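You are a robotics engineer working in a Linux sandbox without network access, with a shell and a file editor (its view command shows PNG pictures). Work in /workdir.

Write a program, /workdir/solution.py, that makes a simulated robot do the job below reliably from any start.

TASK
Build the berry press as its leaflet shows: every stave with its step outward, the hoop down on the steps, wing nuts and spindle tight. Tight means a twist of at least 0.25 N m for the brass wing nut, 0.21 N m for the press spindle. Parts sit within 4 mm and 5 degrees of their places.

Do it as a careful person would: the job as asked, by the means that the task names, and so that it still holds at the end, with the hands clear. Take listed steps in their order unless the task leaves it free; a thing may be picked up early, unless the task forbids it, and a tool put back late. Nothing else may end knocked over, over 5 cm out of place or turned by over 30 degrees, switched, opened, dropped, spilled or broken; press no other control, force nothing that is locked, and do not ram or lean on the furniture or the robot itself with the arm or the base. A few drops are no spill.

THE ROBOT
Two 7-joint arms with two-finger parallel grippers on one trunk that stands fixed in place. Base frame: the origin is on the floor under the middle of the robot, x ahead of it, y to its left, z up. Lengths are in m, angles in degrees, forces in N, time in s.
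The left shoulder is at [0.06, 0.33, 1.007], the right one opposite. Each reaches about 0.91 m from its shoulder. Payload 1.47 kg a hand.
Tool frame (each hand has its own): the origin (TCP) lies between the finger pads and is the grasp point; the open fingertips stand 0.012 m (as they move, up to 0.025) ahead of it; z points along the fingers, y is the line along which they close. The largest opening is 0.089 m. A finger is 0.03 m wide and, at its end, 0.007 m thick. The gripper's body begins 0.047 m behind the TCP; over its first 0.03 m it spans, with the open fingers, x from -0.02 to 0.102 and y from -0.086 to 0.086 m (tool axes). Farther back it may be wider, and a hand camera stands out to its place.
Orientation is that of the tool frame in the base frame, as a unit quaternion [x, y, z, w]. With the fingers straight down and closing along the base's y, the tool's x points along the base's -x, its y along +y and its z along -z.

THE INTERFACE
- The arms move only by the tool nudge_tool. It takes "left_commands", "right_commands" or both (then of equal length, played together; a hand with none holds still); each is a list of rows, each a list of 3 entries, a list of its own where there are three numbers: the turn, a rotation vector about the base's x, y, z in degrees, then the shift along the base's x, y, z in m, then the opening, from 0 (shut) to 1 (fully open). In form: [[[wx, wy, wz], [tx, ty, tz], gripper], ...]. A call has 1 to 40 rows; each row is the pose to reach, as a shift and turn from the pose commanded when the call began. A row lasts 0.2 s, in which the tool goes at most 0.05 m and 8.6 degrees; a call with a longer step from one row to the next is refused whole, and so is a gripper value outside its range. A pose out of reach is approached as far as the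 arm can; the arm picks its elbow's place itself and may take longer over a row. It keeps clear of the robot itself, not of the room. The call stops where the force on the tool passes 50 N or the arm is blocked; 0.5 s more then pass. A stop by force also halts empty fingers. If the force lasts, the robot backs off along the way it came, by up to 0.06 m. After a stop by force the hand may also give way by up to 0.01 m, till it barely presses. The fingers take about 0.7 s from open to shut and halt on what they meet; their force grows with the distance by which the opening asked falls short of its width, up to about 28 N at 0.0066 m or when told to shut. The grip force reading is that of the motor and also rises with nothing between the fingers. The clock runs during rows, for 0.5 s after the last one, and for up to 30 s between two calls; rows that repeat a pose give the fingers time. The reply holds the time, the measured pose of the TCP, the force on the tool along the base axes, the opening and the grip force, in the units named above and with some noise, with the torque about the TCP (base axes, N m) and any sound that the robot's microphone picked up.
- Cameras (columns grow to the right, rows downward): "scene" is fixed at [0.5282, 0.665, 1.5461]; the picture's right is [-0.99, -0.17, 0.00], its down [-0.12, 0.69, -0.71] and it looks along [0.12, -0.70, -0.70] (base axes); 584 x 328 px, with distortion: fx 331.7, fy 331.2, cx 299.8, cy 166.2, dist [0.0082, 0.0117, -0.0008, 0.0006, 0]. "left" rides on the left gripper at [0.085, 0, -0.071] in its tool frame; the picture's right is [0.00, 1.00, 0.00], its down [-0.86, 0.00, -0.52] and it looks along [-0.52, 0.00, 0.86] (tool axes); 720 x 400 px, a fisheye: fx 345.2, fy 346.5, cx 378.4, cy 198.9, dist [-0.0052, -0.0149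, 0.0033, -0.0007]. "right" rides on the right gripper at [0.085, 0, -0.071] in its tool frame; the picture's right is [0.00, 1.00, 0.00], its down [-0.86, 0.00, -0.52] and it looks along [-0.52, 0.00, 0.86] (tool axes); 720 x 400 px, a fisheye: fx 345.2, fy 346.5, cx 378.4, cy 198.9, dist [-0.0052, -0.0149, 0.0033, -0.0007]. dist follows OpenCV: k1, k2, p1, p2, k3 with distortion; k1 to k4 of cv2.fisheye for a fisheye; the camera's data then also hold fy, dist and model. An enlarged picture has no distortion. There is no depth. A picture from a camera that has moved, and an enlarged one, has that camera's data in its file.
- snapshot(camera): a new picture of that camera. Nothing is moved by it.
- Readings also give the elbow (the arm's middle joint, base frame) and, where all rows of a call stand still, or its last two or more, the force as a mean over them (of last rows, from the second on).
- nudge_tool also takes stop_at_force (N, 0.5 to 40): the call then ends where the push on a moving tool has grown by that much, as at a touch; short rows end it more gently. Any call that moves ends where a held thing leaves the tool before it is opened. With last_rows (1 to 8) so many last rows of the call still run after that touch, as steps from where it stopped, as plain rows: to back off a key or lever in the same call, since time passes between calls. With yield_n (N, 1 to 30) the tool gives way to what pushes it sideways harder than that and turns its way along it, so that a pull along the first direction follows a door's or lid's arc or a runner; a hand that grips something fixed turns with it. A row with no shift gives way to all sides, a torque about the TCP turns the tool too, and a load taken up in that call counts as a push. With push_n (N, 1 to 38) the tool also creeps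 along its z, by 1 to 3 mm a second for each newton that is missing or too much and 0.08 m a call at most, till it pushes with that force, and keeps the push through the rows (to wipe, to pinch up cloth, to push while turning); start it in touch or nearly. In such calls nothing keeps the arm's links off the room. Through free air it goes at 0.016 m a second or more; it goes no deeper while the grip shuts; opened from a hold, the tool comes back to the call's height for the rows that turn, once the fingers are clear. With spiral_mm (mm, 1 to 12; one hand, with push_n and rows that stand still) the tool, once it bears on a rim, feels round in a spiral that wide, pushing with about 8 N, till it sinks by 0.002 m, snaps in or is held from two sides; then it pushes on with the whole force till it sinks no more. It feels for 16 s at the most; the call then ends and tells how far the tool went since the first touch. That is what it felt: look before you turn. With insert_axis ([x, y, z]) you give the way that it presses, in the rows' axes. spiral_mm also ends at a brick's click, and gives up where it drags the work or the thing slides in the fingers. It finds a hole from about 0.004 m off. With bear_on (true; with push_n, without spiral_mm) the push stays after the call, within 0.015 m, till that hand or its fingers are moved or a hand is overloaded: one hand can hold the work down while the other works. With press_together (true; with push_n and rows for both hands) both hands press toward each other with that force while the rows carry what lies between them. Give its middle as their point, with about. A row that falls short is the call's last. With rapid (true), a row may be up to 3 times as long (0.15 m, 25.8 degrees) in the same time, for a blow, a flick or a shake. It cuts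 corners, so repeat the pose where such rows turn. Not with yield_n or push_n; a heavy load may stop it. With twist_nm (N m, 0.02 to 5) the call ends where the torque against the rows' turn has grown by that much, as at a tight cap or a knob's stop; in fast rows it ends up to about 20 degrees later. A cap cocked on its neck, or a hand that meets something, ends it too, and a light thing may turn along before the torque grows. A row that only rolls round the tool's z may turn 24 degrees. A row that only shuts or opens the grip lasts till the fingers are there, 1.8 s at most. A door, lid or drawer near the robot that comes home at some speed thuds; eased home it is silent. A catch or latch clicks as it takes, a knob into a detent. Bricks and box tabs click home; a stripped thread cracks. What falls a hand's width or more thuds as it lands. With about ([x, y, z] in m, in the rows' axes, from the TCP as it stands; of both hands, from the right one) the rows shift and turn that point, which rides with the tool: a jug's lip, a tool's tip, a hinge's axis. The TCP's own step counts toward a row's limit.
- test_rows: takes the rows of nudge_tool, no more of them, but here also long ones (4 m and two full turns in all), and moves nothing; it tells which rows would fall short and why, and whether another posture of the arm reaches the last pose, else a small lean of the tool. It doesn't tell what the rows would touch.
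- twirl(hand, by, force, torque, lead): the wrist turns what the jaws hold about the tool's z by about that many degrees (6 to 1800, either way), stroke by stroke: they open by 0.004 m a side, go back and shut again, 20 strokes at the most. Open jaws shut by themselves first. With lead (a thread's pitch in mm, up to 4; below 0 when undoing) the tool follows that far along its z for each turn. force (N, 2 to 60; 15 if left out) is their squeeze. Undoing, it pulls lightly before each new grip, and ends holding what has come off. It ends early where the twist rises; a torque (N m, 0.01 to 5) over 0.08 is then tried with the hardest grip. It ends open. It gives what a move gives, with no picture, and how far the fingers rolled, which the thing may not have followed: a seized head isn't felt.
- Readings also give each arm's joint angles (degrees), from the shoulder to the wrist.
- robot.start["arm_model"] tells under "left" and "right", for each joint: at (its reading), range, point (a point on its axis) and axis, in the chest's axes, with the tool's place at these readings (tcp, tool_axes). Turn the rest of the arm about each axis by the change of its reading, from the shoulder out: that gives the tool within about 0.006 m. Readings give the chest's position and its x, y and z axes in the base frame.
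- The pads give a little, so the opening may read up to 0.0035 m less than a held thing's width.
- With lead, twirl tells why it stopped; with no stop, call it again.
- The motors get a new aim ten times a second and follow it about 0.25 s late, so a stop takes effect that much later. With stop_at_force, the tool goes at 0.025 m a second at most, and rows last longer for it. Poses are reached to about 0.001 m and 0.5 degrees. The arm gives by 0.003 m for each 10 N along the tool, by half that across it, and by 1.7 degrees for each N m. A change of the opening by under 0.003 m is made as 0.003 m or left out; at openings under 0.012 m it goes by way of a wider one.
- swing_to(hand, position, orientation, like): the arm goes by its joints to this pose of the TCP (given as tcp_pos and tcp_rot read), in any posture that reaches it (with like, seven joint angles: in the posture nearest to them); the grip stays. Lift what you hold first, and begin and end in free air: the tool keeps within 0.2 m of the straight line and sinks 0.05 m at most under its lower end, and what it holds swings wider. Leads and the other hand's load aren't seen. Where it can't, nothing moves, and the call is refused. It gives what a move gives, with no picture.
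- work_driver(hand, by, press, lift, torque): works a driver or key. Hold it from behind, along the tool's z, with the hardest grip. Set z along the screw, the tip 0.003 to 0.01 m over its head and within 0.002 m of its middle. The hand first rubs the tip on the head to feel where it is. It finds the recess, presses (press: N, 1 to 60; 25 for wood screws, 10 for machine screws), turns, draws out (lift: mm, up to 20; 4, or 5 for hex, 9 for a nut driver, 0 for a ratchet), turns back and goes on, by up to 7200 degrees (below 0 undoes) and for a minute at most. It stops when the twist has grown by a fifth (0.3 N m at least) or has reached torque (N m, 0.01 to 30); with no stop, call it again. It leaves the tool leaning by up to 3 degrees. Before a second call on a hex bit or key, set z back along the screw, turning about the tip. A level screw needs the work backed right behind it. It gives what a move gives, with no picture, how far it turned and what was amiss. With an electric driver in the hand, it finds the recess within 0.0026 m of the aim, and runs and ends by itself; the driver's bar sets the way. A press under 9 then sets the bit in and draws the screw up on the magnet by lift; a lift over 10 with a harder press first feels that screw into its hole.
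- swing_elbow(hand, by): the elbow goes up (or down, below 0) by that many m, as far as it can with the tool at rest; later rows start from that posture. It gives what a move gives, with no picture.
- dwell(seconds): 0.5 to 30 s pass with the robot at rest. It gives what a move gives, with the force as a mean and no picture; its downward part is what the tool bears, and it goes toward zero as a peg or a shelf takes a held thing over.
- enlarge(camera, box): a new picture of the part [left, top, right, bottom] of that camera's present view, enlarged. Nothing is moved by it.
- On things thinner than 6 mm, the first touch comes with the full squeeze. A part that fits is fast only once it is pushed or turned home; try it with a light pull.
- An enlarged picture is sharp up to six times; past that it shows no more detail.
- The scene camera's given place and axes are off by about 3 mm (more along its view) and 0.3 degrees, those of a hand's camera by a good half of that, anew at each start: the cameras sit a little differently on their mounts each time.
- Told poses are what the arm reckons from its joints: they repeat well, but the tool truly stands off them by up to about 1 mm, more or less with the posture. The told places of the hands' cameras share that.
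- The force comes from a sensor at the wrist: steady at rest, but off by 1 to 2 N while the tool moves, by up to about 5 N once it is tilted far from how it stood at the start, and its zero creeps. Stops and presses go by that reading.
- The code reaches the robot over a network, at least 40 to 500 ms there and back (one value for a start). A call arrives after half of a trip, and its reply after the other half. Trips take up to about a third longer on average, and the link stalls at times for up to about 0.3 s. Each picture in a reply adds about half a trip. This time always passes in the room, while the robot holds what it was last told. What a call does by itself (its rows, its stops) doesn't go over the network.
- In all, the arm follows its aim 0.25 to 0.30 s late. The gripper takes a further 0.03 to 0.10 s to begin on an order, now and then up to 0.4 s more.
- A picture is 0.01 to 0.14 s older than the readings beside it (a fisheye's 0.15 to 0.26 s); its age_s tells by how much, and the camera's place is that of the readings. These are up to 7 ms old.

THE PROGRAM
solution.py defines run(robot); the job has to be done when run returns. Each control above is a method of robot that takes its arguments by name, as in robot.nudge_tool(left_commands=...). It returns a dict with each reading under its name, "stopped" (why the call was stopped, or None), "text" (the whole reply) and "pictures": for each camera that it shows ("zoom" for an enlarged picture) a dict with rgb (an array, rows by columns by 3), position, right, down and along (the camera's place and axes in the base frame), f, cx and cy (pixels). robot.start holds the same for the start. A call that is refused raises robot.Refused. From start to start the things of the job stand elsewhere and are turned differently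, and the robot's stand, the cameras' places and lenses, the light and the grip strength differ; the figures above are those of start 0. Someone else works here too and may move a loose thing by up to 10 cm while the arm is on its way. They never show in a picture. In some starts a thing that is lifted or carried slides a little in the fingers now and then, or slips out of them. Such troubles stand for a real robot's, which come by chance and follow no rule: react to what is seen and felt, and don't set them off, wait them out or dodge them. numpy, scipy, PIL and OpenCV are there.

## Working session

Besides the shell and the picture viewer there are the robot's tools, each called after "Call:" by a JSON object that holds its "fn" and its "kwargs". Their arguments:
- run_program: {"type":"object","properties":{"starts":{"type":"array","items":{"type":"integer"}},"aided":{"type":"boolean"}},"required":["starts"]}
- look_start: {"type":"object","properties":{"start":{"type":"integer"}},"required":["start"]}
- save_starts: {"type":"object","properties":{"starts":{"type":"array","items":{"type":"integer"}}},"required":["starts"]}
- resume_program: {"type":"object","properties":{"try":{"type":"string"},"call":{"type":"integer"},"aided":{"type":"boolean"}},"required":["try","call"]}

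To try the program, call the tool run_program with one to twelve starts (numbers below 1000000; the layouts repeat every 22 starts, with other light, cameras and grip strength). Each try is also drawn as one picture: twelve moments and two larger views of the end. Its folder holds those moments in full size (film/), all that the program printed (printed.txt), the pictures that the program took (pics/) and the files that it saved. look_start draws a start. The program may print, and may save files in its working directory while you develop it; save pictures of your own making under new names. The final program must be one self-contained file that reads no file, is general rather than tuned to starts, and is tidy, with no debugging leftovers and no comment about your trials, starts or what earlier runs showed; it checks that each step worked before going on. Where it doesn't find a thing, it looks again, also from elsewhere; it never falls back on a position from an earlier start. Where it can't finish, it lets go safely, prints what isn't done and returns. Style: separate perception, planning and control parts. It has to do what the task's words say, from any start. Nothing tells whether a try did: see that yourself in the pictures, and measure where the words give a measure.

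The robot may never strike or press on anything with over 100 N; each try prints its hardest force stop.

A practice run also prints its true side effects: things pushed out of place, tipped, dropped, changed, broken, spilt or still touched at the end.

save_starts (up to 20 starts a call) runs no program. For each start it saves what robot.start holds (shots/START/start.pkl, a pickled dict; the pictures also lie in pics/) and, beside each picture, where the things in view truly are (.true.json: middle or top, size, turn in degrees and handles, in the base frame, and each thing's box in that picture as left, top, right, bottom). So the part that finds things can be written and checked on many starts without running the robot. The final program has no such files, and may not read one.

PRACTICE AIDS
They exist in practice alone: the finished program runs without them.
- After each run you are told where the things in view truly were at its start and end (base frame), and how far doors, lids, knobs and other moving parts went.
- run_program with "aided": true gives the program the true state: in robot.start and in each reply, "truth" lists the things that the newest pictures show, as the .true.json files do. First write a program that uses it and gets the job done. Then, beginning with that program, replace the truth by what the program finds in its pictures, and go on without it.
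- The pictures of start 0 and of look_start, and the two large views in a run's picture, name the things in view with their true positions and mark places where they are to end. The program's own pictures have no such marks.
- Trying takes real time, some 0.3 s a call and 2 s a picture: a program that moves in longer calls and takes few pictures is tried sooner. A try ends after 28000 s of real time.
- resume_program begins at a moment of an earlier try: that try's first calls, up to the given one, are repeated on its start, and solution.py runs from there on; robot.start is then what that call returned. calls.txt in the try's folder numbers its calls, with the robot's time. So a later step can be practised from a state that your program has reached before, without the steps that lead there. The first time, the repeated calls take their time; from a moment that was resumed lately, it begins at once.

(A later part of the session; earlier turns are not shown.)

```bash
cd /workdir && cat src/60_job.py
```

```text
# ======================================================================================================================
# The job
# ======================================================================================================================

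class Impasse(Exception):
    """The job cannot be finished."""


class Bench:
    """The two hands, and what is known of the things on the table.

    `built` has each fitted part's pose in the pan's frame; `seats` are those that are still to be filled.
    """

    SURVEY = {"left": [(0.69, 0.36), (0.54, 0.27), (0.69, 0.15), (0.54, 0.05)],
              "right": [(0.54, -0.44), (0.69, -0.36), (0.54, -0.22), (0.69, -0.12)]}
    SECOND_SURVEY = {"left": [(0.6, 0.48), (0.75, 0.27), (0.46, 0.16), (0.62, 0.02)],
                     "right": [(0.62, -0.55), (0.75, -0.42), (0.46, -0.32), (0.75, -0.24), (0.6, -0.08)]}

    def __init__(self, robot):
        readings = dict(robot.start)
        self.hands = [Hand(robot, side, readings) for side in ("left", "right")]
        self.arms = [hand.arm for hand in self.hands]
        self.things, self.built, self.seats, self.ground = [], {}, leaflet_seats(), None

    def loose(self, kind=None):
        return [thing for thing in self.things if thing not in self.built and kind in (None, thing.kind)]

    @property
    def pan(self):
        return self.loose(PAN)[0]

    def relief(self, *without):
        """The heights of all things but the given ones, and of the hands that hold any of them."""
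        busy = [hand.gripper for hand in self.hands if hand.load and hand.load not in without]
        return Relief(self.ground, [thing for thing in self.things if thing not in without] + busy)

    @staticmethod
    def rest_pose(hand):
        """Tool pose out of the other hand's way, with the camera turned toward the middle of the table."""
        return displaced(tool_pose([0.5, 0.42 * hand.arm.sign, 1.06], 0, 25), -X * 30 * hand.arm.sign, 0)

    @staticmethod
    def overhead(hand, x, y):
        """Tool pose that has the camera high over a spot, or as near to that as the arm gets."""
        pose = tool_pose(Z * 0, 0, 31 + 60 * max(0, 0.69 - x))
        return hand.arm.within_reach(shift([x, y, 1.16] - apply(pose, CAMERA[:3, 3])) @ pose)

    def travel(self, hand, end, again=False):
        """Takes a hand over everything to a pose, or to as near above it as is clear; an arm that has flipped over is set right first."""
        relief, points = self.relief(hand.load), hand.points
        ends = [lifted(end, max(0, relief.rise(apply(end, points), margin))) for margin in (5, 2, 1)]
        end = hand.arm.within_reach(next(filter(hand.arm.reaches, ends), ends[0]))
        if apart(hand.pose, end) < 2 * MM and norm(rotation_between(hand.pose, end)) < 1.5 and not hand.tangled:
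            return
        planner = RoutePlanner(relief, hand.arm, points)
        route = None if hand.tangled else planner.best(hand.pose, end, hand.reading("joint angles")[6])
        if route is None:
            hand.move(*planner.way_up(hand.pose), step=0.005, stop_at_force=15)
            hand.untangle()
            route = planner.best(hand.pose, end, hand.reading("joint angles")[6])
        if route is None:
            raise Setback("there is no clear way for the hand")
        roomy, tight = planner.split(route) if hand.load else (route, [])
        if hand.move(*roomy) or apart(hand.pose, roomy[-1]) > 0.012:
            if again or not hand.tangled:
                raise Setback("the hand was held up on its way")
            self.travel(hand, end, True)
        elif tight and hand.move(*tight, step=0.005, stop_at_force=7):
            hand.move(roomy[-1], step=0.01)

    def use(self, arm):
        """Gets the other hand out of the way; returns the hand of the arm."""
        for hand in self.hands:
            if hand.arm is not arm and not hand.load:
                self.travel(hand, self.rest_pose(hand))
        return self.hands[self.arms.index(arm)]

    def views_over(self, hand, spots):
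        views = []
        hand.width = FULL_OPENING
        for spot in spots:
            if self.ground:
                self.travel(hand, self.overhead(hand, *spot))
            else:
                hand.move(self.overhead(hand, *spot))
            views.append(hand.look())
        return views

    def survey(self, spots):
        return [view for hand in self.hands if not hand.load for view in self.views_over(self.use(hand.arm), spots[hand.side])]

    def take_stock(self):
        """Calibrates the cameras and finds all parts of the kit."""
        waiting = list(self.hands)
        for hand in self.hands * 2:
            with contextlib.suppress(Setback):
                if hand in waiting:
                    hand.swing(hand.arm.posture(self.overhead(hand, *self.SURVEY[hand.side][0])).joints)
                    waiting.remove(hand)
        views = []
        for hand in self.hands:
            own = self.views_over(hand, self.SURVEY[hand.side])
            hand.move(self.rest_pose(hand))
            hand.mount = camera_mount(own)
            for view in own:
                view.pose = view.told @ hand.mount
            views += own
        self.things = find_kit(views)
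        if missing_from(self.things):
            for hand in self.hands:
                views += self.views_over(hand, self.SECOND_SURVEY[hand.side])
                hand.move(self.rest_pose(hand))
            self.things = find_kit(views)
        if missing_from(self.things):
            raise Impasse("not found: " + ", ".join(kind.name for kind in missing_from(self.things)))
        self.ground = Ground(views, self.things)

    def locate(self, part, place):
        """Finds a part again, first around a place and then all over the table."""
        hand = min((hand for hand in self.hands if not hand.load), key=lambda hand: norm(place - hand.arm.shoulder))
        spots = [(max(place[0] + dx, 0.46), place[1] + dy * hand.arm.sign) for dx, dy in ((-0.1, -0.06), (0.02, 0.07))]
        search = Search(self.views_over(self.use(hand.arm), spots), place - 0.27, place + 0.27, self.ground)
        if part.kind is self.seats[0].kind and norm((place - self.pan.middle)[:2]) < 0.14:
            self.seek_in_seat(part, self.seats[0], search.views)
        track(search, self.loose(), self.things, part)
        for spots, enough in ((self.SURVEY, 0.47), (self.SECOND_SURVEY, LEAST_LIKENESS)):
            if part.likeness < enough:
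                track(Search(self.survey(spots), *WORK_AREA, self.ground), self.loose(), self.things, part)
        self.follow_pan()
        if part.likeness < LEAST_LIKENESS:
            raise Impasse(f"the {part.kind.name} is not to be found")

    def seek_in_seat(self, part, seat, views):
        """Takes a part that was lost over the press to have dropped into its seat, if the views show it there."""
        self.register(views[0])
        dropped, others = part.at(self.pan.pose @ seat.pose), [thing for thing in self.things if thing is not part]
        fit_seated(dropped, dropped.pose, seat.entry, views, others)
        if likeness(dropped, views, others) > LEAST_LIKENESS + 0.1:
            part.pose = dropped.pose

    def follow_pan(self):
        self.pan.pose = levelled(self.pan.pose)
        for part, place in self.built.items():
            part.pose = self.pan.pose @ place

    def register(self, view):
        """Corrects the pose of the press to what a view shows; returns their agreement. A level view tells no distance."""
        before, level = lifted(self.pan.pose, TABLE - self.pan.pose[2, 3]), view.pose[2, 2] > -0.3
        slack = (2, 0.03, 0.5, 0.05, 0.05, 0.05) if level else (4, 4, 0.5, 0.05, 0.05, 0.7)
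        pan, others = self.pan.at(before), [thing for thing in self.things if thing is not self.pan]
        score = fit_pose(pan, [view], others, 4 * MM, slack, frame(pan.middle, pan.middle - view.eye, Z))
        if score > LEAST_AGREEMENT:
            self.pan.pose = pan.pose
        nudged = [displaced(before, Z * yaw, [x, y, 0]) for x, y, yaw in box(*[np.linspace(-0.012, 0.012, 5)] * 2, (-5, 0, 5))]
        if score < 0.7 and not level and best_fit(pan, nudged, [view], others, slack) > max(score + 0.12, 0.72):
            self.pan.pose = pan.pose
        self.follow_pan()
        return score

    def watch(self, hand):
        """Views of the press from the hand that works at it and, from the side, from the other one."""
        view, other = hand.look(), self.hands[hand is self.hands[0]]
        self.register(view)
        side = other.look(np.vstack([apply(self.pan.pose, PAN.shape.corners), hand.pose[:3, 3]]))
        side.fingers.append(hand.gripper)
        return [view, side] if align(side, self.pan, self.things) > LEAST_AGREEMENT else [view]

    def measure(self, hand, views):
        """Finds how the load sits in a hand; returns whether that is much as it was thought to be."""
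        part, before = hand.load, hand.load.pose
        fit_held(part, hand.pose, hand.opening, views, self.things)
        if part.kind is STAVE and len(views) > 1:
            tell_ends(part, views, self.things, 12)
        hand.hold = inverse(hand.pose) @ part.pose
        return norm(apply(part.pose - before, part.shape.corners), axis=1).max() < 5 * MM


class Handler:
    """Takes parts up, puts them down, and recovers from setbacks."""

    ATTEMPTS = 14
    EASY = 6

    def __init__(self, bench):
        self.bench = bench
        self.part = self.origin = None
        self.shunned = []

    def persist(self, step, *arguments):
        """Repeats a step till it reports success; after a setback, the part in question is put down and found again."""
        setback = None
        for _ in range(self.ATTEMPTS):
            try:
                if setback and self.part:
                    self.recover()
                setback = None
                if step(*arguments):
                    self.shunned.clear()
                    return
            except Setback as error:
                setback = error
                print(f"Setback: {setback}.")
        raise Impasse(setback or "a step did not come off")

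    def recover(self):
        for hand in self.bench.hands:
            if hand.load is self.part:
                self.put_aside(hand)
        place = self.part.middle
        if self.origin is not None:
            self.part.pose, self.origin = self.origin, None
        self.bench.locate(self.part, place)

    def plan(self, part, ends, entry, arms=None):
        return GraspPlanner(self.bench.relief(part), arms or self.bench.arms, part.kind, entry).best([part.pose], ends, self.shunned)

    def choose(self, parts, ends, entry):
        """The first of some parts that has an easy transfer, else the one with the least hard, and that transfer."""
        best = parts[0], None
        for part in parts:
            transfer = self.plan(part, ends, entry)
            if transfer and transfer.cost < self.EASY:
                return part, transfer
            if transfer and (best[1] is None or transfer.cost < best[1].cost - 1):
                best = part, transfer
        return best

    def close_in(self, hand, part, pose, opening=0.0):
        """Takes an open hand to a pose near a part, and makes sure of how that lies: from two sides unless it is upright."""
        hand.width, views = max(0.06, opening), []
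        sideways = unit(pose[:3, 1] * [1, 1, 0])
        aside = shift(sideways * np.copysign(0.07, sideways @ hand.arm.inward(pose)) + Z * 0.03) @ pose
        for stop in [pose] if is_upright(part.pose) else [aside, pose]:
            self.bench.travel(hand, stop)
            if hand.tangled:
                self.bench.travel(hand, stop)
            views.append(hand.look(apply(part.pose, part.shape.corners)))
        if refit(part, views, self.bench.things) < LEAST_AGREEMENT + 0.12 * (part.kind is NUT):
            raise Setback(f"the {part.kind.name} is not where it was")

    def sight(self, hand, part, transfer):
        """Takes a close look at a part that is to be grasped; returns the tool pose for that."""
        grasp, planned = transfer.grasp, transfer.start @ transfer.grasp.tool
        self.shunned.append(planned)
        self.close_in(hand, part, planned @ transfer.approach, grasp.opening)
        change, pads = part.pose @ inverse(self.origin), apply(planned, Z * 0.015)
        tool = shift(apply(change, pads)) @ turn(Z * (heading((change @ planned)[:3, 1]) - heading(planned[:3, 1]))) @ shift(-pads) @ planned
        if apart(tool, planned) > 3 * MM or norm(rotation_between(self.origin, part.pose)) > 4:
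            room = self.bench.relief(part).clearance(apply(tool, hand_points(grasp.width, grasp.opening)))
            if not (room and hand.arm.reaches(tool) and is_sound(part.shape, inverse(tool) @ part.pose, grasp.width)):
                self.part = None
                raise Setback(f"the {part.kind.name} needs another grasp")
        part.pose = change @ transfer.start
        return tool

    def grasp(self, part, transfer):
        """Closes a hand on a part; returns that hand. A part that rolls up between the fingers is let settle there first."""
        self.part, self.origin = part, part.pose
        hand, grasp = self.bench.use(transfer.arm), transfer.grasp
        tool = self.sight(hand, part, transfer)
        hand.width = grasp.opening
        before = tool @ transfer.approach
        hand.move_over(before)
        hand.move(before, tool, step=0.005, stop_at_force=7)
        if apart(hand.pose, tool) > 3.5 * MM or not -4.5 * MM < hand.grip(0) - grasp.width < 2 * MM:
            hand.grip(min(grasp.opening, hand.opening + 5 * MM))
            hand.release(grasp.opening, transfer.approach)
            raise Setback(f"the fingers did not get round the {part.kind.name}")
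        self.shunned.pop()
        hand.load, hand.grasp = part, grasp
        hand.hold = shift(apply(inverse(hand.pose), tool[:3, 3]) * [1, 0, 1]) @ inverse(tool) @ part.pose
        return hand

    def take(self, part, transfer):
        """Lifts a part; one that sticks or slides toward the fingertips is set back."""
        hand = self.grasp(part, transfer)
        start, opening = hand.aim, hand.opening
        if hand.move(lifted(start, 0.04), step=0.01) or hand.opening < opening - 3 * MM:
            hand.feel(start, 4)
            hand.release(transfer.grasp.opening, transfer.approach)
            raise Setback(f"the {part.kind.name} did not come along")
        return hand

    def let_go(self, hand, retreat):
        """Lets go of a load; of the spindle widely where there is room, lest its bar come down on the fingers."""
        self.origin, wide = None, 0.07
        roomy = hand.load and hand.load.kind is SPINDLE and self.bench.relief(hand.load).clearance(apply(hand.pose, hand_points(wide, wide)))
        hand.release(wide if roomy else hand.grasp.opening, retreat)

    def put_down(self, hand, end, retreat):
        self.bench.travel(hand, lifted(end, HOVER) @ inverse(hand.hold))
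        if not self.bench.measure(hand, [hand.look()]):
            self.bench.travel(hand, lifted(end, HOVER) @ inverse(hand.hold))
        tool = end @ inverse(hand.hold)
        hand.feel(tool, 4, beyond=0.012)
        self.let_go(hand, retreat)

    def put_aside(self, hand):
        """Leaves the load of a hand on a free spot of the table."""
        self.part, kind = hand.load, hand.load.kind
        relief = self.bench.relief(hand.load)
        planner, grasp = GraspPlanner(relief, [hand.arm], kind, HOVER), hand.grasp._replace(tool=inverse(hand.hold))
        for drop, rest, margin in itertools.product((0, 0.008, 0.025), [*steady_rests(kind), kind.resting(self.part.pose)], (12, 5)):
            poses = sum(resting_places(self.part, rest, relief, hand.arm, 8, margin), [])
            end = planner.best_end(hand.arm, grasp, [lifted(pose, drop) @ twin for pose in poses for twin in kind.twins])
            if end is not None:
                return self.put_down(hand, end, shift(-Z * GraspPlanner.VIEWING))
        raise Impasse(f"there is no room to put the {kind.name} down")

    def ferry(self, part, ends, entry):
        """Moves a part that cannot go straight to its place to where it is easier to take, or else one that crowds it."""
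        bench, moved = self.bench, part
        transfer = plan_ferry(bench.relief(part), bench.arms, part, ends, entry, self.shunned)
        for other in bench.loose():
            if not transfer and other is not part and other.kind in PARTS_LIST.keys() - {PAN} and gap_between(other, part) < 0.025:
                moved, transfer = other, plan_removal(bench.relief(other), bench.arms, other, part)
        if transfer:
            self.put_down(self.take(moved, transfer), transfer.end, transfer.retreat)
        else:
            self.push(part)
        bench.locate(self.part, self.part.middle)

    def push(self, part):
        """Pushes a part that cannot be grasped where it lies into the open."""
        self.part, self.origin = part, part.pose
        arm = min(self.bench.arms, key=lambda arm: norm(part.middle - arm.shoulder))
        poses = plan_push(self.bench.relief(part), arm, part)
        if poses is None:
            raise Setback(f"there is no way to take the {part.kind.name}")
        hand, (start, end) = self.bench.use(arm), poses
        self.close_in(hand, part, lifted(start, 0.045))
        self.origin = None
        hand.grip(0)
        if hand.feel(start, 5) < 4 * MM:
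            hand.move(lifted(end, (hand.aim - start)[2, 3]), step=0.005, stop_at_force=5)
        hand.move(lifted(hand.aim, 0.035), step=0.01)
        part.pose = shift((end - start)[:3, 3]) @ part.pose


class Assembly:
    """Goes through the steps of the leaflet."""

    def __init__(self, robot):
        self.bench = Bench(robot)
        self.handler = Handler(self.bench)
        self.seats = self.bench.seats
        self.pulls = 0

    def build(self):
        self.bench.take_stock()
        for step in (self.lift_beam, self.draw_pan_near, self.lay_beam_aside):
            self.handler.persist(step)
        self.seats[:12] = [seat for half in (self.seats[:6], self.seats[6:12]) for seat in sorted(half, key=self.nearness)]
        while self.seats:
            self.handler.persist(self.install, self.seats[0])
            if self.seats[0].kind in THREADS:
                self.handler.persist(self.tighten, self.seats[0], self.handler.part)
            self.seats.pop(0)

    def withdraw(self):
        """Puts down what is still held and takes both hands clear."""
        for hand in self.bench.hands if self.bench.ground else ():
            with contextlib.suppress(Setback, Impasse):
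                if hand.load:
                    self.handler.put_aside(hand)
            with contextlib.suppress(Setback):
                self.bench.travel(hand, self.bench.rest_pose(hand))

    def lift_beam(self):
        """Holds the beam out of the pan's way."""
        beam = self.bench.loose(BEAM)[0]
        for arm in self.bench.arms:
            transfer = self.handler.plan(beam, [beam.pose], 0.06, [arm])
            if transfer:
                hand = self.handler.take(beam, transfer)
                self.bench.travel(hand, tool_pose([0.68, 0.31 * arm.sign, 0.92], 0 if abs(heading(hand.pose[:3, 0])) < 150 else 180))
                break
        return True

    def draw_pan_near(self):
        """Gives the pan a pull toward where the hands reach all of it; returns True once none is needed."""
        bench, pan = self.bench, self.bench.pan
        hand = next(hand for hand in bench.hands[::-1] if not hand.load)
        relief = bench.relief(pan, *(other.load for other in bench.hands))
        pull = DragPlanner(relief, bench.arms, pan, bench.loose(STAVE)).best(hand.arm)
        if pull is None or self.pulls == 3:
            return True
        transfer, way = pull
        self.handler.grasp(pan, transfer)
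        self.pulls += 1
        with contextlib.suppress(Setback):
            hand.drag([pose @ inverse(hand.hold) for pose in way[1:]])
        hand.grasp = hand.grasp._replace(opening=hand.grasp.width + 6 * MM)
        self.handler.let_go(hand, transfer.retreat)
        bench.locate(pan, pan.middle)
        return False

    def lay_beam_aside(self):
        for hand in self.bench.hands:
            if hand.load:
                self.handler.put_aside(self.bench.use(hand.arm))
                self.bench.locate(self.handler.part, self.handler.part.middle)
        return True

    def nearness(self, seat):
        """Within a step of the leaflet the far seats come first, while there is room to lean the hand."""
        return -min(norm((self.bench.pan.pose @ seat.pose)[:2, 3] - arm.shoulder[:2]) for arm in self.bench.arms)

    def candidates(self, seat):
        """The loose parts for a seat, the fittest first: each hand serves the seats on its own side."""
        pan, (left, right) = self.bench.pan, self.bench.arms

        def leftness(point):
            return norm(point - right.shoulder) - norm(point - left.shoulder)

        def unfitness(part):
            distance = norm((part.middle - pan.pose[:3, 3])[:2])
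            return distance > 0.1, (part.middle[1] > pan.pose[1, 3]) != (match.middle[1] > pan.pose[1, 3]), part.pose[2, 2] < 0.9, distance

        parts = sorted(self.bench.loose(seat.kind), key=lambda part: leftness(part.middle))
        places = [leftness((pan.pose @ other.pose)[:3, 3]) for other in self.seats if other.kind is seat.kind]
        match = parts[sum(place < places[0] for place in places)]
        return sorted(parts, key=unfitness)

    def install(self, seat):
        """Brings a part to its seat, or a stage nearer; returns whether it now sits there."""
        bench, handler = self.bench, self.handler
        place, parts = bench.pan.pose @ seat.pose, self.candidates(seat)
        if any(self.accept(seat, part) for part in parts):
            return True
        if seat.kind is HOOP and apart(parts[0].pose, place) < 0.02:
            return self.inspect(self.press_down(parts[0]), seat, parts[0])
        twins = [turn(Z * angle) for angle in range(0, 360, 20)] if seat.kind in THREADS else seat.kind.twins
        ends, entry = [lifted(place, seat.gap) @ twin for twin in twins], seat.entry - seat.gap + HOVER
        strayed = norm((parts[0].middle - bench.pan.pose[:3, 3])[:2]) < 0.1
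        part, transfer = handler.choose(parts[:1 if strayed else 4], ends, entry)
        if transfer is None:
            handler.ferry(part, ends, entry)
            return False
        hand = handler.take(part, transfer)
        handler.shunned.append(transfer.end @ transfer.grasp.tool)
        end = frame(transfer.end[:3, 3], (handler.shunned[-1] @ hand.hold)[:3, 1], Z) if seat.kind in THREADS else transfer.end
        self.insert(hand, seat, inverse(bench.pan.pose) @ end, entry)
        handler.let_go(hand, transfer.retreat)
        return self.inspect(hand, seat, part)

    def insert(self, hand, seat, place, entry):
        """Lowers the load of a hand from the height `entry` to a place in the pan's frame."""
        bench = self.bench
        for _ in range(4):
            bench.travel(hand, lifted(bench.pan.pose @ place, entry) @ inverse(hand.hold))
            if not bench.measure(hand, bench.watch(hand)):
                continue
            tool, beyond = bench.pan.pose @ place @ inverse(hand.hold), 5 * MM * (seat.gap < 0.01)
            if bench.relief(hand.load).rise(apply(tool, hand.gripper.shape.skin), 0) > 3 * MM:
                break
            if hand.feel(tool, 5, beyond) < 3.5 * MM:
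                return
            if hand.work_in(tool[2, 3], beyond):
                bench.measure(hand, bench.watch(hand))
                if abs(hand.load.pose[2, 2]) > 0.97:
                    return
            hand.move(lifted(hand.pose, entry - (hand.pose - tool)[2, 3]), step=0.008)
        raise Setback(f"{seat.name} did not go in")

    def inspect(self, hand, seat, part):
        """Looks how a part that was let go over its seat has settled; returns True if it sits there."""
        bench, views = self.bench, self.bench.watch(hand)
        if fit_seated(part, bench.pan.pose @ seat.pose, seat.gap + 0.008, views, bench.things) < LEAST_AGREEMENT or not self.accept(seat, part):
            raise Setback(f"{seat.name} is not seen in its place")
        return True

    def accept(self, seat, part):
        """Counts a part as built in if it sits in its seat, or on its thread. The beam then serves as a landmark with the pan."""
        bench = self.bench
        if not sits(part, bench.pan.pose @ seat.pose, seat.gap + 3 * MM if seat.kind in THREADS else 0):
            return False
        self.handler.part, bench.built[part] = part, inverse(bench.pan.pose) @ part.pose
        if seat.kind is BEAM:
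            bench.things.remove(part)
            bench.pan.shape = bench.pan.shape.joined(part.shape, seat.pose[:3, 3])
        return True

    def press_down(self, hoop):
        """Presses with shut fingers on the high side of a hoop that has stuck on the staves; returns the hand."""
        self.handler.part = hoop
        rim = max(apply(hoop.pose, circle(0.0775, 0.016)), key=lambda point: point[2])
        poses = [frame(rim + Z * fingertip(0), sign * (rim - hoop.middle), -Z) for sign in (1, -1)]
        arm, tool = easiest(self.bench.arms, poses)
        hand = self.bench.use(arm)
        hand.grip(0)
        self.bench.travel(hand, lifted(tool, HOVER))
        hand.feel(tool, 15, beyond=0.03)
        hand.move(lifted(hand.aim, 0.06), step=0.02)
        hand.grip(0.06)
        return hand

    def tighten(self, seat, part):
        """Screws a part down from above; returns whether it ended tight on its seat."""
        bench, thread = self.bench, THREADS[seat.kind]
        width, span = seat.kind.grips[0].width, np.ptp(part.shape.corners[:, 0])
        stance = tool_pose(Z * (3.5 * MM + fingertip(width)))
        arm, tool = easiest(bench.arms, [levelled(part.pose) @ twin @ stance for twin in seat.kind.twins])
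        hand = bench.use(arm)
        hand.width = span + 10 * MM
        bench.travel(hand, arm.leaned_into_reach(lifted(tool, 0.05), 0.05))
        self.inspect(hand, seat, part)
        place = bench.pan.pose @ seat.pose
        tool = min((levelled(part.pose) @ twin @ stance for twin in seat.kind.twins), key=lambda pose: norm(pose - hand.pose))
        hand.move(lifted(tool, 0.024))
        if hand.feel(tool, 7) > 3.5 * MM:
            raise Setback(f"the fingers did not get round {seat.name}")
        tight = hand.screw(thread, (place @ stance)[2, 3])
        hand.move(lifted(hand.aim, 0.024), arm.leaned_into_reach(lifted(hand.aim, 0.05), 0.05), step=0.02)
        return self.inspect(hand, seat, part) and tight and sits(part, bench.pan.pose @ seat.pose)


def run(robot):
    assembly = Assembly(robot)
    try:
        assembly.build()
        print("The berry press is built.")
    except (Setback, Impasse) as reason:
        print(f"Stopped, because {reason}. Not done: {', '.join(seat.name for seat in assembly.seats)}.")
    finally:
        assembly.withdraw()
```

```bash
cd /workdir && cat src/50_control.py && cat dev/trace.py && cat dev/keep.sh
```

```text
# ======================================================================================================================
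# Control
# ======================================================================================================================

FULL_OPENING = 88.8 * MM
CAMERA = frame([0.085, 0, -0.071], [-0.856, 0, -0.517], [-0.517, 0, 0.856])


class Setback(Exception):
    """A step did not work out."""


class Hand:
    """One arm with its gripper and camera. `load` is the thing it holds, `hold` that thing's pose in the tool frame."""

    WIND_LIMIT = 175

    def __init__(self, robot, side, readings):
        self.robot, self.side, self.readings = robot, side, readings
        self.arm = Arm(side, readings["chest position"])
        self.lens = robot.start["pictures"].get(side) or dict(rgb=np.zeros((400, 720)), f=345.2, cx=378.4, cy=198.9)  # RESUME
        self.mount = np.eye(4)
        self.width = FULL_OPENING
        self.load = self.hold = self.grasp = None
        self.aim = self.pose

    def reading(self, name):
        return np.array(self.readings[f"{self.side}_{name}"])

    @property
    def pose(self):
        return shift(self.reading("tcp_pos")) @ turn(Rotation.from_quat(self.reading("tcp_rot")).as_rotvec(degrees=True))

    @property
    def opening(self):
        return float(self.reading("opening"))

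    @property
    def wind(self):
        """How far the last joint stands turned in the sense of tightening."""
        return -self.arm.sign * self.reading("joint angles")[6]

    @property
    def tangled(self):
        """Whether the shoulder, the elbow or the wrist has flipped over."""
        first, _, third, elbow, twist, _, _ = self.reading("joint angles")
        return max(abs(first), abs(third), abs(twist)) > 130 or elbow < Arm.STRAIGHT + 3

    @property
    def gripper(self):
        return Thing(None, self.pose, gripper_shape(int(np.clip(round(self.opening / MM), 1, 89))))

    @property
    def points(self):
        """Points on the gripper and its load, in the tool frame."""
        own = hand_points(round(self.opening, 3), round(max(self.width, self.opening), 3))
        return np.vstack([own, load_points(self.load.shape, self.hold)]) if self.load else own

    def call(self, control, **arguments):
        try:
            reply = getattr(self.robot, control)(**arguments)
        except self.robot.Refused as refusal:
            raise Setback(f"the robot refused a move: {refusal}") from refusal
        self.readings.update(reply)
        if self.load:
            self.load.pose = self.pose @ self.hold
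        return reply

    def play(self, poses, **options):
        """Goes through the poses, a row for each; returns why the call was stopped, if it was."""
        grip = float(np.clip(self.width / FULL_OPENING, 0, 1))
        rows = [[rotation_between(self.aim, pose).tolist(), (pose - self.aim)[:3, 3].tolist(), grip] for pose in poses]
        stopped = self.call("nudge_tool", **{f"{self.side}_commands": rows}, **options)["stopped"]
        miss = (self.pose - poses[-1])[:3, 3]
        if stopped or options.keys() & {"yield_n", "push_n"} or norm(miss) > 2 * MM or norm(rotation_between(self.pose, poses[-1])) > 1.5:
            self.aim = self.pose
        else:
            self.aim = shift(miss * 0.4 * (not options and apart(self.aim, poses[-1]) > 0.02)) @ poses[-1]
        if self.load and (self.opening < 1.5 * MM or "left the tool" in (stopped or "")):
            name, self.load = self.load.kind.name, None
            raise Setback(f"the {name} slipped out of the fingers")
        return stopped

    def move(self, *targets, step=0.045, **options):
        """Goes straight from target to target and comes to rest; returns why it stopped short, if it did."""
        if not self.arm.reaches(targets[-1]):
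            raise Setback("the arm does not reach that far")
        poses = [pose for pair in zip([self.aim, *targets], targets) for pose in interpolate(*pair, step)]
        count = next((k for k, pose in enumerate(poses[:38]) if norm(rotation_between(self.aim, pose)) > 170), 38)
        if count >= len(poses):
            return self.play(poses + poses[-1:], **options)
        stopped = self.play(poses[:count] + poses[count - 1:count], **options)
        if stopped or apart(self.pose, poses[count - 1]) > 0.02:
            return stopped or "it fell short"
        return self.move(*poses[count:], step=step, **options)

    def move_over(self, target):
        """Goes straight over a pose at its present height; where it does not reach that high, it feels its way lower."""
        level = lifted(target, max(0, (self.aim - target)[2, 3]))
        if self.arm.reaches(level):
            self.move(level)
        else:
            self.move(next(filter(self.arm.reaches, interpolate(level, target, 0.01)), target), step=0.004, stop_at_force=5)

    def feel(self, target, force, beyond=0.0):
        """Comes slowly down on a pose, and `beyond` it, till it touches; returns how high above the pose the tool stands."""
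        self.move_over(target)
        self.move(lifted(target, -beyond), step=0.004, stop_at_force=force)
        return (self.pose - target)[2, 3]

    def grip(self, width):
        """Sets the opening; returns what it then reads."""
        self.width = width
        self.play([self.aim] * 2)
        return self.opening

    def release(self, opening, retreat):
        """Lets go and backs off; where a finger catches, it goes back and tries with less of an opening."""
        start, held, self.load = self.aim, min(opening, self.opening), None
        for width in (opening, (opening + held) / 2):
            if self.grip(width) > width + 1.5 * MM and width < opening:
                break
            if not self.move(self.arm.leaned_into_reach(start @ retreat, 0.06), step=0.005, stop_at_force=10):
                return
            self.move(start, step=0.005)
        self.grip(opening)
        raise Setback("the fingers did not come clear")

    def work_in(self, height, beyond):
        """Feels round for the hole under the load and follows it down; returns whether the tool got down to a height."""
        for _ in range(2):
            sank = self.play([self.aim] * 3, push_n=8, spiral_mm=4, insert_axis=[0, 0, -1])
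            above = self.pose[2, 3] - height
            if above < 3.5 * MM or sank and self.feel(lifted(self.pose, -above), 5, beyond) < 3.5 * MM:
                return True
            if not sank:
                break
        return False

    def drag(self, poses):
        """Takes a heavy load along the table in stages, after each of which the hand stops lifting or pressing it."""
        borne, sag = self.reading("ft_force")[2], 0.0
        for stage in filter(len, np.split(np.array(poses), [1, 2, 3, 5, 9, 15, 23])):
            sag += 0.6 * MM * (self.reading("ft_force")[2] - borne)
            if self.move(*(lifted(pose, sag) for pose in stage), step=0.005):
                break
            sag = 0.0
        self.play([self.aim] * 6, yield_n=2)

    def roll(self, angle, step=23, rise=0.0, **options):
        parts = np.linspace(0, angle, int(abs(angle) / step) + 2)[0 if rise else 1:]
        return self.play([lifted(self.aim, rise) @ turn(Z * part) for part in parts], **options)

    def screw(self, thread, lowest):
        """Runs down the screw that stands between the open fingers, a turn at a time; returns whether it came tight.

        The fingers follow it down to the height `lowest`, and end open.
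        """
        opening, place = self.width, self.aim[:3, 3].copy()
        for _ in range(round((place[2] - lowest) / thread.pitch) + 6):
            self.roll(-180 * max(0, (self.wind + self.WIND_LIMIT + 22) // 180), rise=4 * MM)
            self.aim = self.pose
            self.move(frame(place, self.pose[:3, 1], -Z))
            if self.grip(0) < 15 * MM:
                self.grip(opening)
                break
            start = self.wind
            stopped = self.roll(1.03 * (self.WIND_LIMIT - start), 23 if place[2] - lowest > 2 * thread.pitch else 12, push_n=4, twist_nm=0.15)
            place[2] = max(lowest, place[2] - thread.pitch * (self.wind - start) / 360)
            tight = stopped and self.wrench(1.6 * thread.twist)
            self.grip(opening)
            if tight:
                return True
        return False

    def wrench(self, twist):
        """Turns on by small steps; returns whether the twist was reached."""
        for _ in range(20):
            if self.wind >= self.WIND_LIMIT:
                break
            self.roll(3)
            if self.reading("moment")[2] >= twist:
                return True
        return False

    def swing(self, joints):
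        pose = self.arm.pose(joints)
        self.call("swing_to", hand=self.side, position=pose[:3, 3].tolist(), like=[float(angle) for angle in joints],
                  orientation=Rotation.from_matrix(pose[:3, :3]).as_quat().tolist())
        self.aim = self.pose

    def untangle(self):
        """Takes the arm by its joints, with the fingers swung up and ahead on the way, to its usual posture."""
        for joints in np.linspace(self.reading("joint angles"), [0, 0, 0, 100, 0, 10, 0], 6)[1:]:
            self.swing(joints)
        self.swing([0, 5, 0, 85, 0, 75, 0])

    def look(self, points=None):
        """An enlarged picture of the given points, or of as much as the camera shows."""
        height, width = self.lens["rgb"].shape[:2]
        middle, half = np.array([self.lens["cx"], self.lens["cy"]]), height // 2
        if points is not None:
            local = apply(inverse(self.pose @ CAMERA), points)
            pixels = middle + unit(local[:, :2]) * self.lens["f"] * np.arccos(unit(local)[:, 2:])
            middle, half = (pixels.min(0) + pixels.max(0)) / 2, int(np.clip(np.ptp(pixels, axis=0).max() / 2 + 30, 100, half))
        column, row = np.clip(middle, half, [width - half, height - half]).astype(int).tolist()
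        reply = self.call("enlarge", camera=self.side, box=[column - half, row - half, column + half, row + half])
        return View(reply["pictures"]["zoom"], self.mount, [self.gripper])


import pickle,time,traceback,os,builtins
def _f(a,n=1): return ' '.join('%.*f'%(n,x) for x in np.ravel(a))
def _p(p): return '(%s y%.1f t%.1f)'%(_f(p[:3,3]*1000),heading(p[:3,0]),min(angle_between(p[:3,2],Z),angle_between(p[:3,2],-Z)))
_N=[0,0,0]; _T0=time.time(); _LOG=open('log.txt','w'); A=[None]
def log(*a): builtins.print(*a,file=_LOG,flush=True)
def print(*a):
    log('!! PRINT',_N[0],*a)
    if A[0].bench.ground: save('print')
_call=Hand.call
def call(self,control,**a):
    old=self.readings.get('truth'); r=_call(self,control,**a); _N[0]+=1
    if control=='enlarge' and _N[2]: self.readings['truth']=(old or [])+(r.get('truth') or [])
    _N[2]=control=='enlarge'
    o={k:v for k,v in a.items() if 'commands' not in k and k not in('hand','camera','position','orientation','like','insert_axis')}
    n=len(a.get(self.side+'_commands',[])); E=''
    if n and not r['stopped'] and set(o)<={'stop_at_force'}:
        w,t,_=a[self.side+'_commands'][-1]; e=(self.pose-displaced(self.aim,w,t))[:3,3]*1000
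        if norm(e)>2: E='e '+_f(e)
        if norm(e)>3.5 and norm(self.reading('ft_force'))<6: E+=' SHORT J '+_f(self.reading('joint angles'),0)
    if control=='enlarge': log('#%d look'%_N[0],self.side[0],a['box'])
    else: log('#%d t%.0f'%(_N[0],r['t']),control[:5],self.side[0],n,o or '',_p(self.pose),'F',_f(self.reading('ft_force')),'M',_f(self.reading('moment'),2),'w%.1f'%(self.reading('opening')*1000),'j7 %.0f'%self.reading('joint angles')[6],E+(' TANGLED '+_f(self.reading('joint angles'),0))*bool(self.tangled),(r['stopped'] or '').split('): ')[-1][:45])
    txt=' | '.join(l for l in r['text'].split('\n') if l.strip() and not l.startswith(('left_','right_','chest','t:','stopped in','truth')) and 'joints allow' not in l and 'mean' not in l)
    if txt and control!='enlarge': log('   TEXT',txt[:400])
    return r
Hand.call=call
def overlay(view,things,others):
    im=view.rgb[:,:,::-1].copy()
    for t in things:
        for u in view.project(apply(t.pose,t.shape.points[view.edges_of(t,others)])): cv2.circle(im,tuple(np.round(u*16).astype(int)),14,(0,255,0),-1,cv2.LINE_AA,4)
    return im
def truth_of(t):
    tr=[x for x in A[0].bench.hands[0].readings.get('truth') or [] if t.kind.name in x['name']]
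    if not tr: return ''
    x=min(tr,key=lambda x:norm(t.middle-x['centre']))
    return 'TRUTH d '+_f((t.middle-x['centre'])*1000)+' dyaw %.1f tilt %s'%(wrapped(heading(t.pose[:3,0])-x.get('yaw',0),t.kind.period or 1e-3),x.get('tilt'))
def traced(f,name,which,view):
    def g(*a,**k):
        t=which(a); before=t.pose; r=f(*a,**k); v=view(a)
        if _N[1]: return r
        log('   ',name,t.kind.name,_p(t.pose),'moved',_f((t.middle-apply(before,t.shape.middle))*1000),'rot',_f(rotation_between(before,t.pose)),'score %.2f'%r,_f([agreement(t,[w],A[0].bench.things) for w in v],2)*(len(v)>1),truth_of(t))
        cv2.imwrite('o%03d_%s.jpg'%(_N[0],name),np.hstack([overlay(w,[t]+[A[0].bench.pan]*(k>0),A[0].bench.things) for k,w in enumerate(v)]),[1,80]); return r
    return g
refit=traced(refit,'refit',lambda a:a[0],lambda a:a[1]); fit_held=traced(fit_held,'held',lambda a:a[0],lambda a:a[3]); fit_seated=traced(fit_seated,'seated',lambda a:a[0],lambda a:a[3])
Bench.register=traced(Bench.register,'register',lambda a:a[0].pan,lambda a:[a[1]])
_align=align
def align(v,t,o):
    b=v.pose; r=_align(v,t,o); log('    align pan moved',_f((apply(b@inverse(v.pose),t.middle)-t.middle)*1000),'rot',_f(rotation_between(v.pose,b),2),'score %.2f'%r); return r
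_track=track
def track(search,movable,things,wanted):
    old={t:t.middle for t in movable}; _N[1]=1; r=_track(search,movable,things,wanted); _N[1]=0
    for t in movable:
        if t is wanted or norm(t.middle-old[t])>.004: log('    TRACK',t.kind.name,'*'*(t is wanted),_p(t.pose),'moved',_f((t.middle-old[t])*1000),'like %.2f'%t.likeness,truth_of(t))
    cv2.imwrite('o%03d_track.jpg'%_N[0],np.hstack([overlay(v,movable,things) for v in search.views[:2]]),[1,80]); return r
KINDS={k.name:k for k in (PAN,STAVE,RACK,HOOP,PLATE,TUBE,BOARD,BEAM,NUT,SPINDLE)}
def save(tag=''):
    b=A[0].bench
    pickle.dump(([(t.kind.name,t.pose,t in b.built) for t in b.things],b.ground.inland.astype(np.float16),b.ground.heights.astype(np.float32),[(h.mount,h.width,b.things.index(h.load) if h.load else None,h.hold) for h in b.hands]),open('s%03d.pkl'%_N[0],'wb'))
    if tag!='print': log('== SAVE',_N[0],tag,'real %.0f cpu %.0f'%(time.time()-_T0,time.process_time()))
def restore(b,blob,n):
    import base64,zlib
    th,inl,h,hs=pickle.loads(zlib.decompress(base64.b85decode(blob))); b.ground=Ground.__new__(Ground); b.ground.inland,b.ground.heights=inl.astype(float),h
    b.things=[Thing(KINDS[k],p) for k,p,_ in th]; b.built={t:inverse(th[0][1])@t.pose for t,x in zip(b.things,th) if x[2]}
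    for hand,(m,w,l,ho) in zip(b.hands,hs): hand.mount,hand.width,hand.load,hand.hold=m,w,None if l is None else b.things[l],ho
    _N[0]=n
    if not b.loose(BEAM): b.pan.shape=PAN.shape.joined(BEAM.shape,Z*.129)
_persist=Handler.persist
def persist(self,step,*a):
    if step.__name__=='lift_beam':
        save('survey'); log('FOUND',[(t.kind.name,_p(t.pose),round(t.likeness,2)) for t in self.bench.things if t.kind is not STAVE],'staves',_f([t.likeness for t in self.bench.loose(STAVE)],2))
    if 'STATE' in globals() and self.bench.built and not a: return
    _persist(self,step,*a); save(step.__name__+' '+(a[0].name if a else ''))
Handler.persist=persist
_init=Assembly.__init__
def init(self,robot):
    _init(self,robot); A[0]=self
    if 'STATE' in globals(): self.bench.take_stock=lambda:restore(self.bench,*STATE)
    if 'FIRST' in globals(): del self.seats[:FIRST]
Assembly.__init__=init
_run=run
def run(robot):
    try: _run(robot)
    except Exception: log('!! '+traceback.format_exc())
    builtins.print(' '*3000)
def _todo(names):
    i0=Assembly.__init__
    def i1(self,robot):
        i0(self,robot); self.seats[:]=[s for n in names for s in self.seats if s.name==n]
    Assembly.__init__=i1; Assembly.nearness=lambda s,x:0
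#!/bin/bash
# keep.sh RUNPREFIX: moves the pictures out of pics/, which a restart wipes
for d in /workdir/runs/$1*; do [ -d $d/pics ] && mkdir -p $d/kept && cp $d/pics/*zoom.* $d/kept/; done
for d in /workdir/runs/$1*; do echo "== ${d##*/}"; grep -h "^!!" $d/log.txt | cut -c10-130; done
```

```bash
cd /workdir && cat dev/ed.py dev/dv.py dev/cases.py | head -120; ls runs | tail -30; grep -n "hoop\|PRINT" runs/030*146*/log.txt | cut -c1-200 | head -40
```

```text
import glob
def sub(old,new,count=1):
    hits=[f for f in sorted(glob.glob('/workdir/src/*.py')) if old in open(f).read()]
    assert len(hits)==1 and (count!=1 or open(hits[0]).read().count(old)==1),(hits,old)
    s=open(hits[0]).read(); open(hits[0],'w').write(s.replace(old,new))
def between(a,b,new):
    hits=[f for f in sorted(glob.glob('/workdir/src/*.py')) if a in open(f).read()]
    assert len(hits)==1,(hits,a)
    s=open(hits[0]).read(); assert s.count(a)==1,a; i=s.index(a); j=s.index(b,i+1) if b else len(s); open(hits[0],'w').write(s[:i]+new+s[j:])
import json,glob,cv2,numpy as np,inspect,sys,time
for f in sorted(glob.glob('/workdir/src/[1-4]*.py')): exec(compile(open(f).read(),f,'exec'))
def pic(f):
    f=f.replace('.png',''); j=json.load(open(f+'.json')); j={k:(np.array(v) if isinstance(v,list) else v) for k,v in j.items()}
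    j['rgb']=cv2.imread(f+'.png')[:,:,::-1].copy(); return j
def mnt(c): return shift(c[:3])@turn(np.degrees(c[3:6]))
def draw(view,things,s=1,others=None,crop=False):
    im=cv2.resize(view.rgb[:,:,::-1].copy(),None,fx=s,fy=s,interpolation=cv2.INTER_CUBIC)
    for t in things:
        i=view.edges_of(t,things if others is None else others)
        for u in view.project(apply(t.pose,t.shape.points[i])):
            cv2.circle(im,tuple(np.round(((u+.5)*s-.5)*16).astype(int)),14,(0,255,0),-1,cv2.LINE_AA,4)
    return im
def sheet(ims,cols,out='/workdir/tmp/m.png'):
    H=max(i.shape[0] for i in ims);W=max(i.shape[1] for i in ims)
    M=np.zeros(((len(ims)+cols-1)//cols*H,cols*W,3),np.uint8)
    for k,i in enumerate(ims): M[k//cols*H:k//cols*H+i.shape[0],k%cols*W:k%cols*W+i.shape[1]]=i
    cv2.imwrite(out,M)
def show(p): return np.round(p[:3,3]*1000,1).tolist(),round(float(heading(p[:3,0])),1),np.round(p[:3,2],4).tolist()
def fit_dims(make,names,items,widths=(1.0,.6,.35,.25),mount=None,posefree=(1,1,1,1,1,1),extra=False,fixed={}):
    """items: list of (pose, views, others). Fits shape dims (+poses, +camera mount)."""
    from scipy.spatial import cKDTree
    cover=Shape._cover; Shape._cover=lambda s,x:None
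    par={n:inspect.signature(make).parameters[n].default for n in names}; par.update(fixed)
    poses=[i[0] for i in items]; ex=np.zeros(3)
    for w in widths:
      for it in range(2):
        sh=make(**par); alt=[make(**{**par,n:par[n]+.05}) for n in names]
        J=[];r=[];W=[]
        for k,(p0,views,others) in enumerate(items):
            th=Thing(None,poses[k],sh)
            for m in match_edges(th,views,others,2.5*w*MM):
                miss,tr=m.misses(th.pose,w*MM); P,G=m.gradient(th.pose)
                cols=[]
                for a in alt:
                    d,i=cKDTree(a.points).query(m.points); dp=a.points[i]-m.points
                    dp-=(dp*a.tangents[i]).sum(1)[:,None]*a.tangents[i]; dp[norm(dp,axis=1)>.15*MM]=0
                    cols.append(((dp@th.pose[:3,:3].T)*G).sum(1)/(.05*MM))
                Jp=np.zeros((len(P),6*len(items))); Jp[:,6*k:6*k+6]=np.hstack([G,np.cross(P-th.pose[:3,3],G)*10])*posefree
                Rc=m.view.pose[:3,:3]
                Jc=-np.hstack([G@Rc,np.cross(P-m.view.eye,G)@Rc*3])*(mount is not None)
                Je=np.c_[m.across/m.scale*1000,((m.view.project(P)-m.view.centre)*m.across).sum(1)/m.scale*3]*extra
                J.append(np.hstack([np.array(cols).T.reshape(len(P),-1),Jp,Jc,Je]));r.append(miss);W.append(tr)
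        J=np.vstack(J);r=np.concatenate(r);W=np.concatenate(W)
        d=np.linalg.solve(J.T*W@J+np.eye(J.shape[1])*.02,J.T*W@r)
        for n,x in zip(names,d): par[n]+=x/MM
        d=d[len(names):]
        for k in range(len(items)): poses[k]=displaced(poses[k],np.degrees(d[6*k+3:6*k+6]*10),d[6*k:6*k+3])
        if mount is not None:
            mount=mount@shift(d[-9:-6])@turn(np.degrees(d[-6:-3]*3)); ex+=d[-3:]*[1000,1000,3]
            for v in {id(v):v for i in items for v in i[1]}.values(): v.pose=v.told@mount; v.centre=v.centre+d[-3:-1]*1000; v.focal*=1+3*d[-1]
    print(make.__name__,{k:round(float(v),2) for k,v in par.items()},'trust %.2f rms %.3f'%(W.mean(),np.sqrt((W*r*r).sum()/W.sum())/MM),ex if extra else '')
    for p in poses[:3]: print('  ',show(p))
    Shape._cover=cover
    return sh,poses,mount
def fk(a,q):
    q=np.array(q,float); q[::2]*=-a.sign
    R3=(turn(Z*q[0])@turn(Y*q[1])@turn(Z*q[2]))[:3,:3];R4=R3@turn(Y*q[3])[:3,:3];R6=R4@(turn(Z*q[4])@turn(Y*q[5]))[:3,:3]
    T=shift(a.shoulder+R3@a.UPPER+R4@a.FORE+R6@a.HAND);T[:3,:3]=R6@turn(Z*(q[6]+180))[:3,:3];return T
CAMERA = frame([0.085, 0, -0.071], [-0.856, 0, -0.517], [-0.517, 0, 0.856])
def told_cam(h):
    t=CAMERA.copy(); t[:3,3]=[.0844,.0004,-.071] if h=='left' else [.0841,-.0013,-.0711]; return t
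def finger_mount(files,h):
    vs=[View(pic(f),np.eye(4)) for f in files]; told=told_cam(h)
    for v in vs: v.pose=told
    t=Thing(None,np.eye(4),fingertips_shape()); a=fit_pose(t,vs,reach=6*MM,slack=(5,5,5,.05,.05,.05),finest=.15*MM)
    return inverse(told)@inverse(t.pose)@told,a
def hview(f,h,m,w=89):
    v=View(pic(f),m); v.fingers=[Thing(None,v.told@inverse(told_cam(h)),gripper_shape(w))]; return v
def survey_views(run):
    fs=sorted(glob.glob(f'/workdir/runs/{run}/pics/*zoom.png'))
    groups={'left':fs[0:4:2],'right':fs[1:4:2]} if run<'010' else {'left':fs[:3],'right':fs[3:6]}
    vs=[]
    for h,g in groups.items():
        m,a=finger_mount(g,h); vs+=[hview(f,h,m) for f in g]
    return vs
SURVEYS=[r.split('/')[-1] for r in sorted(glob.glob('/workdir/runs/009*')+glob.glob('/workdir/runs/01[012]*')) if len(glob.glob(r+'/pics/*zoom.png'))>=4]
def crop(v,t,n=450,others=[]):
    u=v.project(apply(t.pose,t.shape.corners)); c=(u.min(0)+u.max(0))/2; r=np.ptp(u,axis=0).max()/2*1.25; s=n/(2*r)
    w=View.__new__(View); w.__dict__.update(v.__dict__); w.rgb=cv2.warpAffine(v.rgb,np.array([[s,0,n/2-s*c[0]],[0,s,n/2-s*c[1]]]),(n,n),flags=cv2.INTER_CUBIC); w.focal=v.focal*s; w.centre=(v.centre-c)*s+n/2
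    return draw(w,[t],others=others)
KINDS={k.name:k for k in (PAN,STAVE,RACK,HOOP,PLATE,TUBE,BOARD,BEAM,NUT,SPINDLE)}
def world(run):
    import pickle
    th,inl,h=pickle.load(open(f'/workdir/tmp/w_{run}.pkl','rb')); g=Ground.__new__(Ground); g.inland,g.heights=inl,h
    return [Thing(KINDS[n],p) for n,p in th],g
ARMS=[Arm('left',[0,0,1.007]),Arm('right',[0,0,1.007])]
def state(run,n):
    import pickle
    th,inl,h,hs=pickle.load(open(glob.glob(f'/workdir/runs/{run}*/s{n:03d}.pkl')[0],'rb')); g=Ground.__new__(Ground); g.inland,g.heights=inl.astype(float),h
    return [Thing(KINDS[x[0]],x[1]) for x in th],g,hs
def tp(p): return np.round(p[:3,3]*1000).tolist(),round(float(heading(p[:3,0]))),round(float(angle_between(p[:3,2],-Z)))
def runviews(run,a,b,mounts=None,w=89):
    """views of calls a..b of a traced run"""
    import re,pickle
    d=glob.glob(f'/workdir/runs/{run}*')[0]; fs=sorted(glob.glob(d+'/kept/*zoom.png')); L=[]; W={'l':89,'r':89}
    for l in open(d+'/log.txt'):
        m=re.match(r'#(\d+) look (.)',l)
        if m: L.append((int(m[1]),{'l':'left','r':'right'}[m[2]],W[m[2]]))
        m=re.match(r'#\d+ t\d+ \S+ (.) .* w(\S+) j7',l)
        if m: W[m[1]]=int(np.clip(round(float(m[2])),1,89))
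    if mounts is None:
        ss=sorted(glob.glob(d+'/s*.pkl'))
        if ss: mounts=dict(zip(('left','right'),[h[0] for h in pickle.load(open(ss[0],'rb'))[3]]))
        else: mounts={h:finger_mount([f for f,l in zip(fs[:8],L) if l[1]==h],h)[0] for h in('left','right')}
    return [hview(f,h,mounts[h],w) for f,(n,h,w) in zip(fs,L) if a<=n<=b]
def W_(L):
    import pickle
    th,inl,h=pickle.load(open(f'/workdir/tmp/W_{L:02d}.pkl','rb')); g=Ground.__new__(Ground); g.inland,g.heights=inl,h
    return [Thing(KINDS[n],p) for n,p in th],g
def topmap(things,g,s=.45,label='',lo=(.44,-.62),hi=(1.0,.46),pts=()):
026_start76
026_start86
027_start104
027_start108
027_start125
027_start132
027_start154
027_start89
027_start90
027_start91
027_start99
028_start111
028_start112
028_start114
028_start115
028_start116
028_start117
028_start118
028_start119
028_start120
029_start115
030_start133
030_start134
030_start137
030_start138
030_start140
030_start141
030_start144
030_start145
030_start146
22:FOUND [('pan', '(741.6 -1.3 739.0 y-90.1 t0.1)', 0.67), ('hoop', '(788.6 246.8 739.7 y-10.6 t0.0)', 0.74), ('plate', '(838.4 -254.4 741.2 y0.9 t0.0)', 0.54), ('beam', '(568.2 29.7 738.7 y93.8 t0.0)
374:    refit hoop (786.6 243.5 740.1 y-12.6 t0.2) moved -0.4 0.1 0.6 rot -0.0 0.0 -0.0 score 0.02  TRUTH d -54.4 36.6 0.1 dyaw -0.0 tilt 0
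375:!! PRINT 261 Setback: the hoop is not where it was.
380:    TRACK hoop * (844.0 207.6 746.5 y6.1 t0.0) moved 57.1 -35.9 7.0 like 0.73 TRUTH d 1.0 1.6 6.5 dyaw 0.0 tilt 0
383:    refit hoop (843.2 205.2 746.3 y6.1 t0.0) moved -0.8 -2.3 -0.2 rot -0.0 0.0 0.0 score 0.65  TRUTH d 0.2 -0.8 6.3 dyaw 0.0 tilt 0
389:!! PRINT 272 Setback: the hoop slipped out of the fingers.
394:    TRACK hoop * (823.5 192.4 743.3 y0.1 t0.0) moved -20.5 -15.2 -3.1 like 0.78 TRUTH d 1.5 -0.6 3.3 dyaw 0.0 tilt 0
397:    refit hoop (821.1 191.9 743.2 y0.1 t0.0) moved -2.5 -0.4 -0.1 rot -0.0 0.0 0.0 score 0.61  TRUTH d -0.9 -1.1 3.2 dyaw -0.0 tilt 0
403:!! PRINT 283 Setback: the hoop slipped out of the fingers.
408:    TRACK hoop * (791.8 213.4 740.9 y0.6 t0.0) moved -31.7 21.0 -2.4 like 0.89 TRUTH d 1.8 -0.6 0.9 dyaw -0.0 tilt 0
411:    refit hoop (790.6 214.9 740.9 y0.5 t0.0) moved -1.2 1.5 -0.0 rot 0.0 -0.0 -0.0 score 0.92  TRUTH d 0.6 0.9 0.9 dyaw 0.0 tilt 0
421:    held hoop (604.2 -0.6 885.2 y83.3 t5.1) moved 1.2 1.3 -9.4 rot 5.1 -0.1 0.1 score 0.79 0.94 0.73 TRUTH d 0.2 0.7 -1.8 dyaw -0.0 tilt 5
427:    held hoop (604.7 -1.8 894.9 y83.2 t0.2) moved -0.4 0.0 0.3 rot 0.0 -0.0 -0.1 score 0.79 0.94 0.73 TRUTH d -0.4 0.2 -1.1 dyaw -0.0 tilt 1
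436:    seated hoop (604.5 -2.0 839.3 y83.0 t0.4) moved -0.3 -0.4 -21.8 rot -0.4 0.4 -0.2 score 0.81 0.94 0.64 TRUTH d 1.5 0.1 0.3 dyaw 0.0 tilt 0
437:== SAVE 305 install hoop real 881 cpu 85
778:!! PRINT 568 The berry press is built.
```

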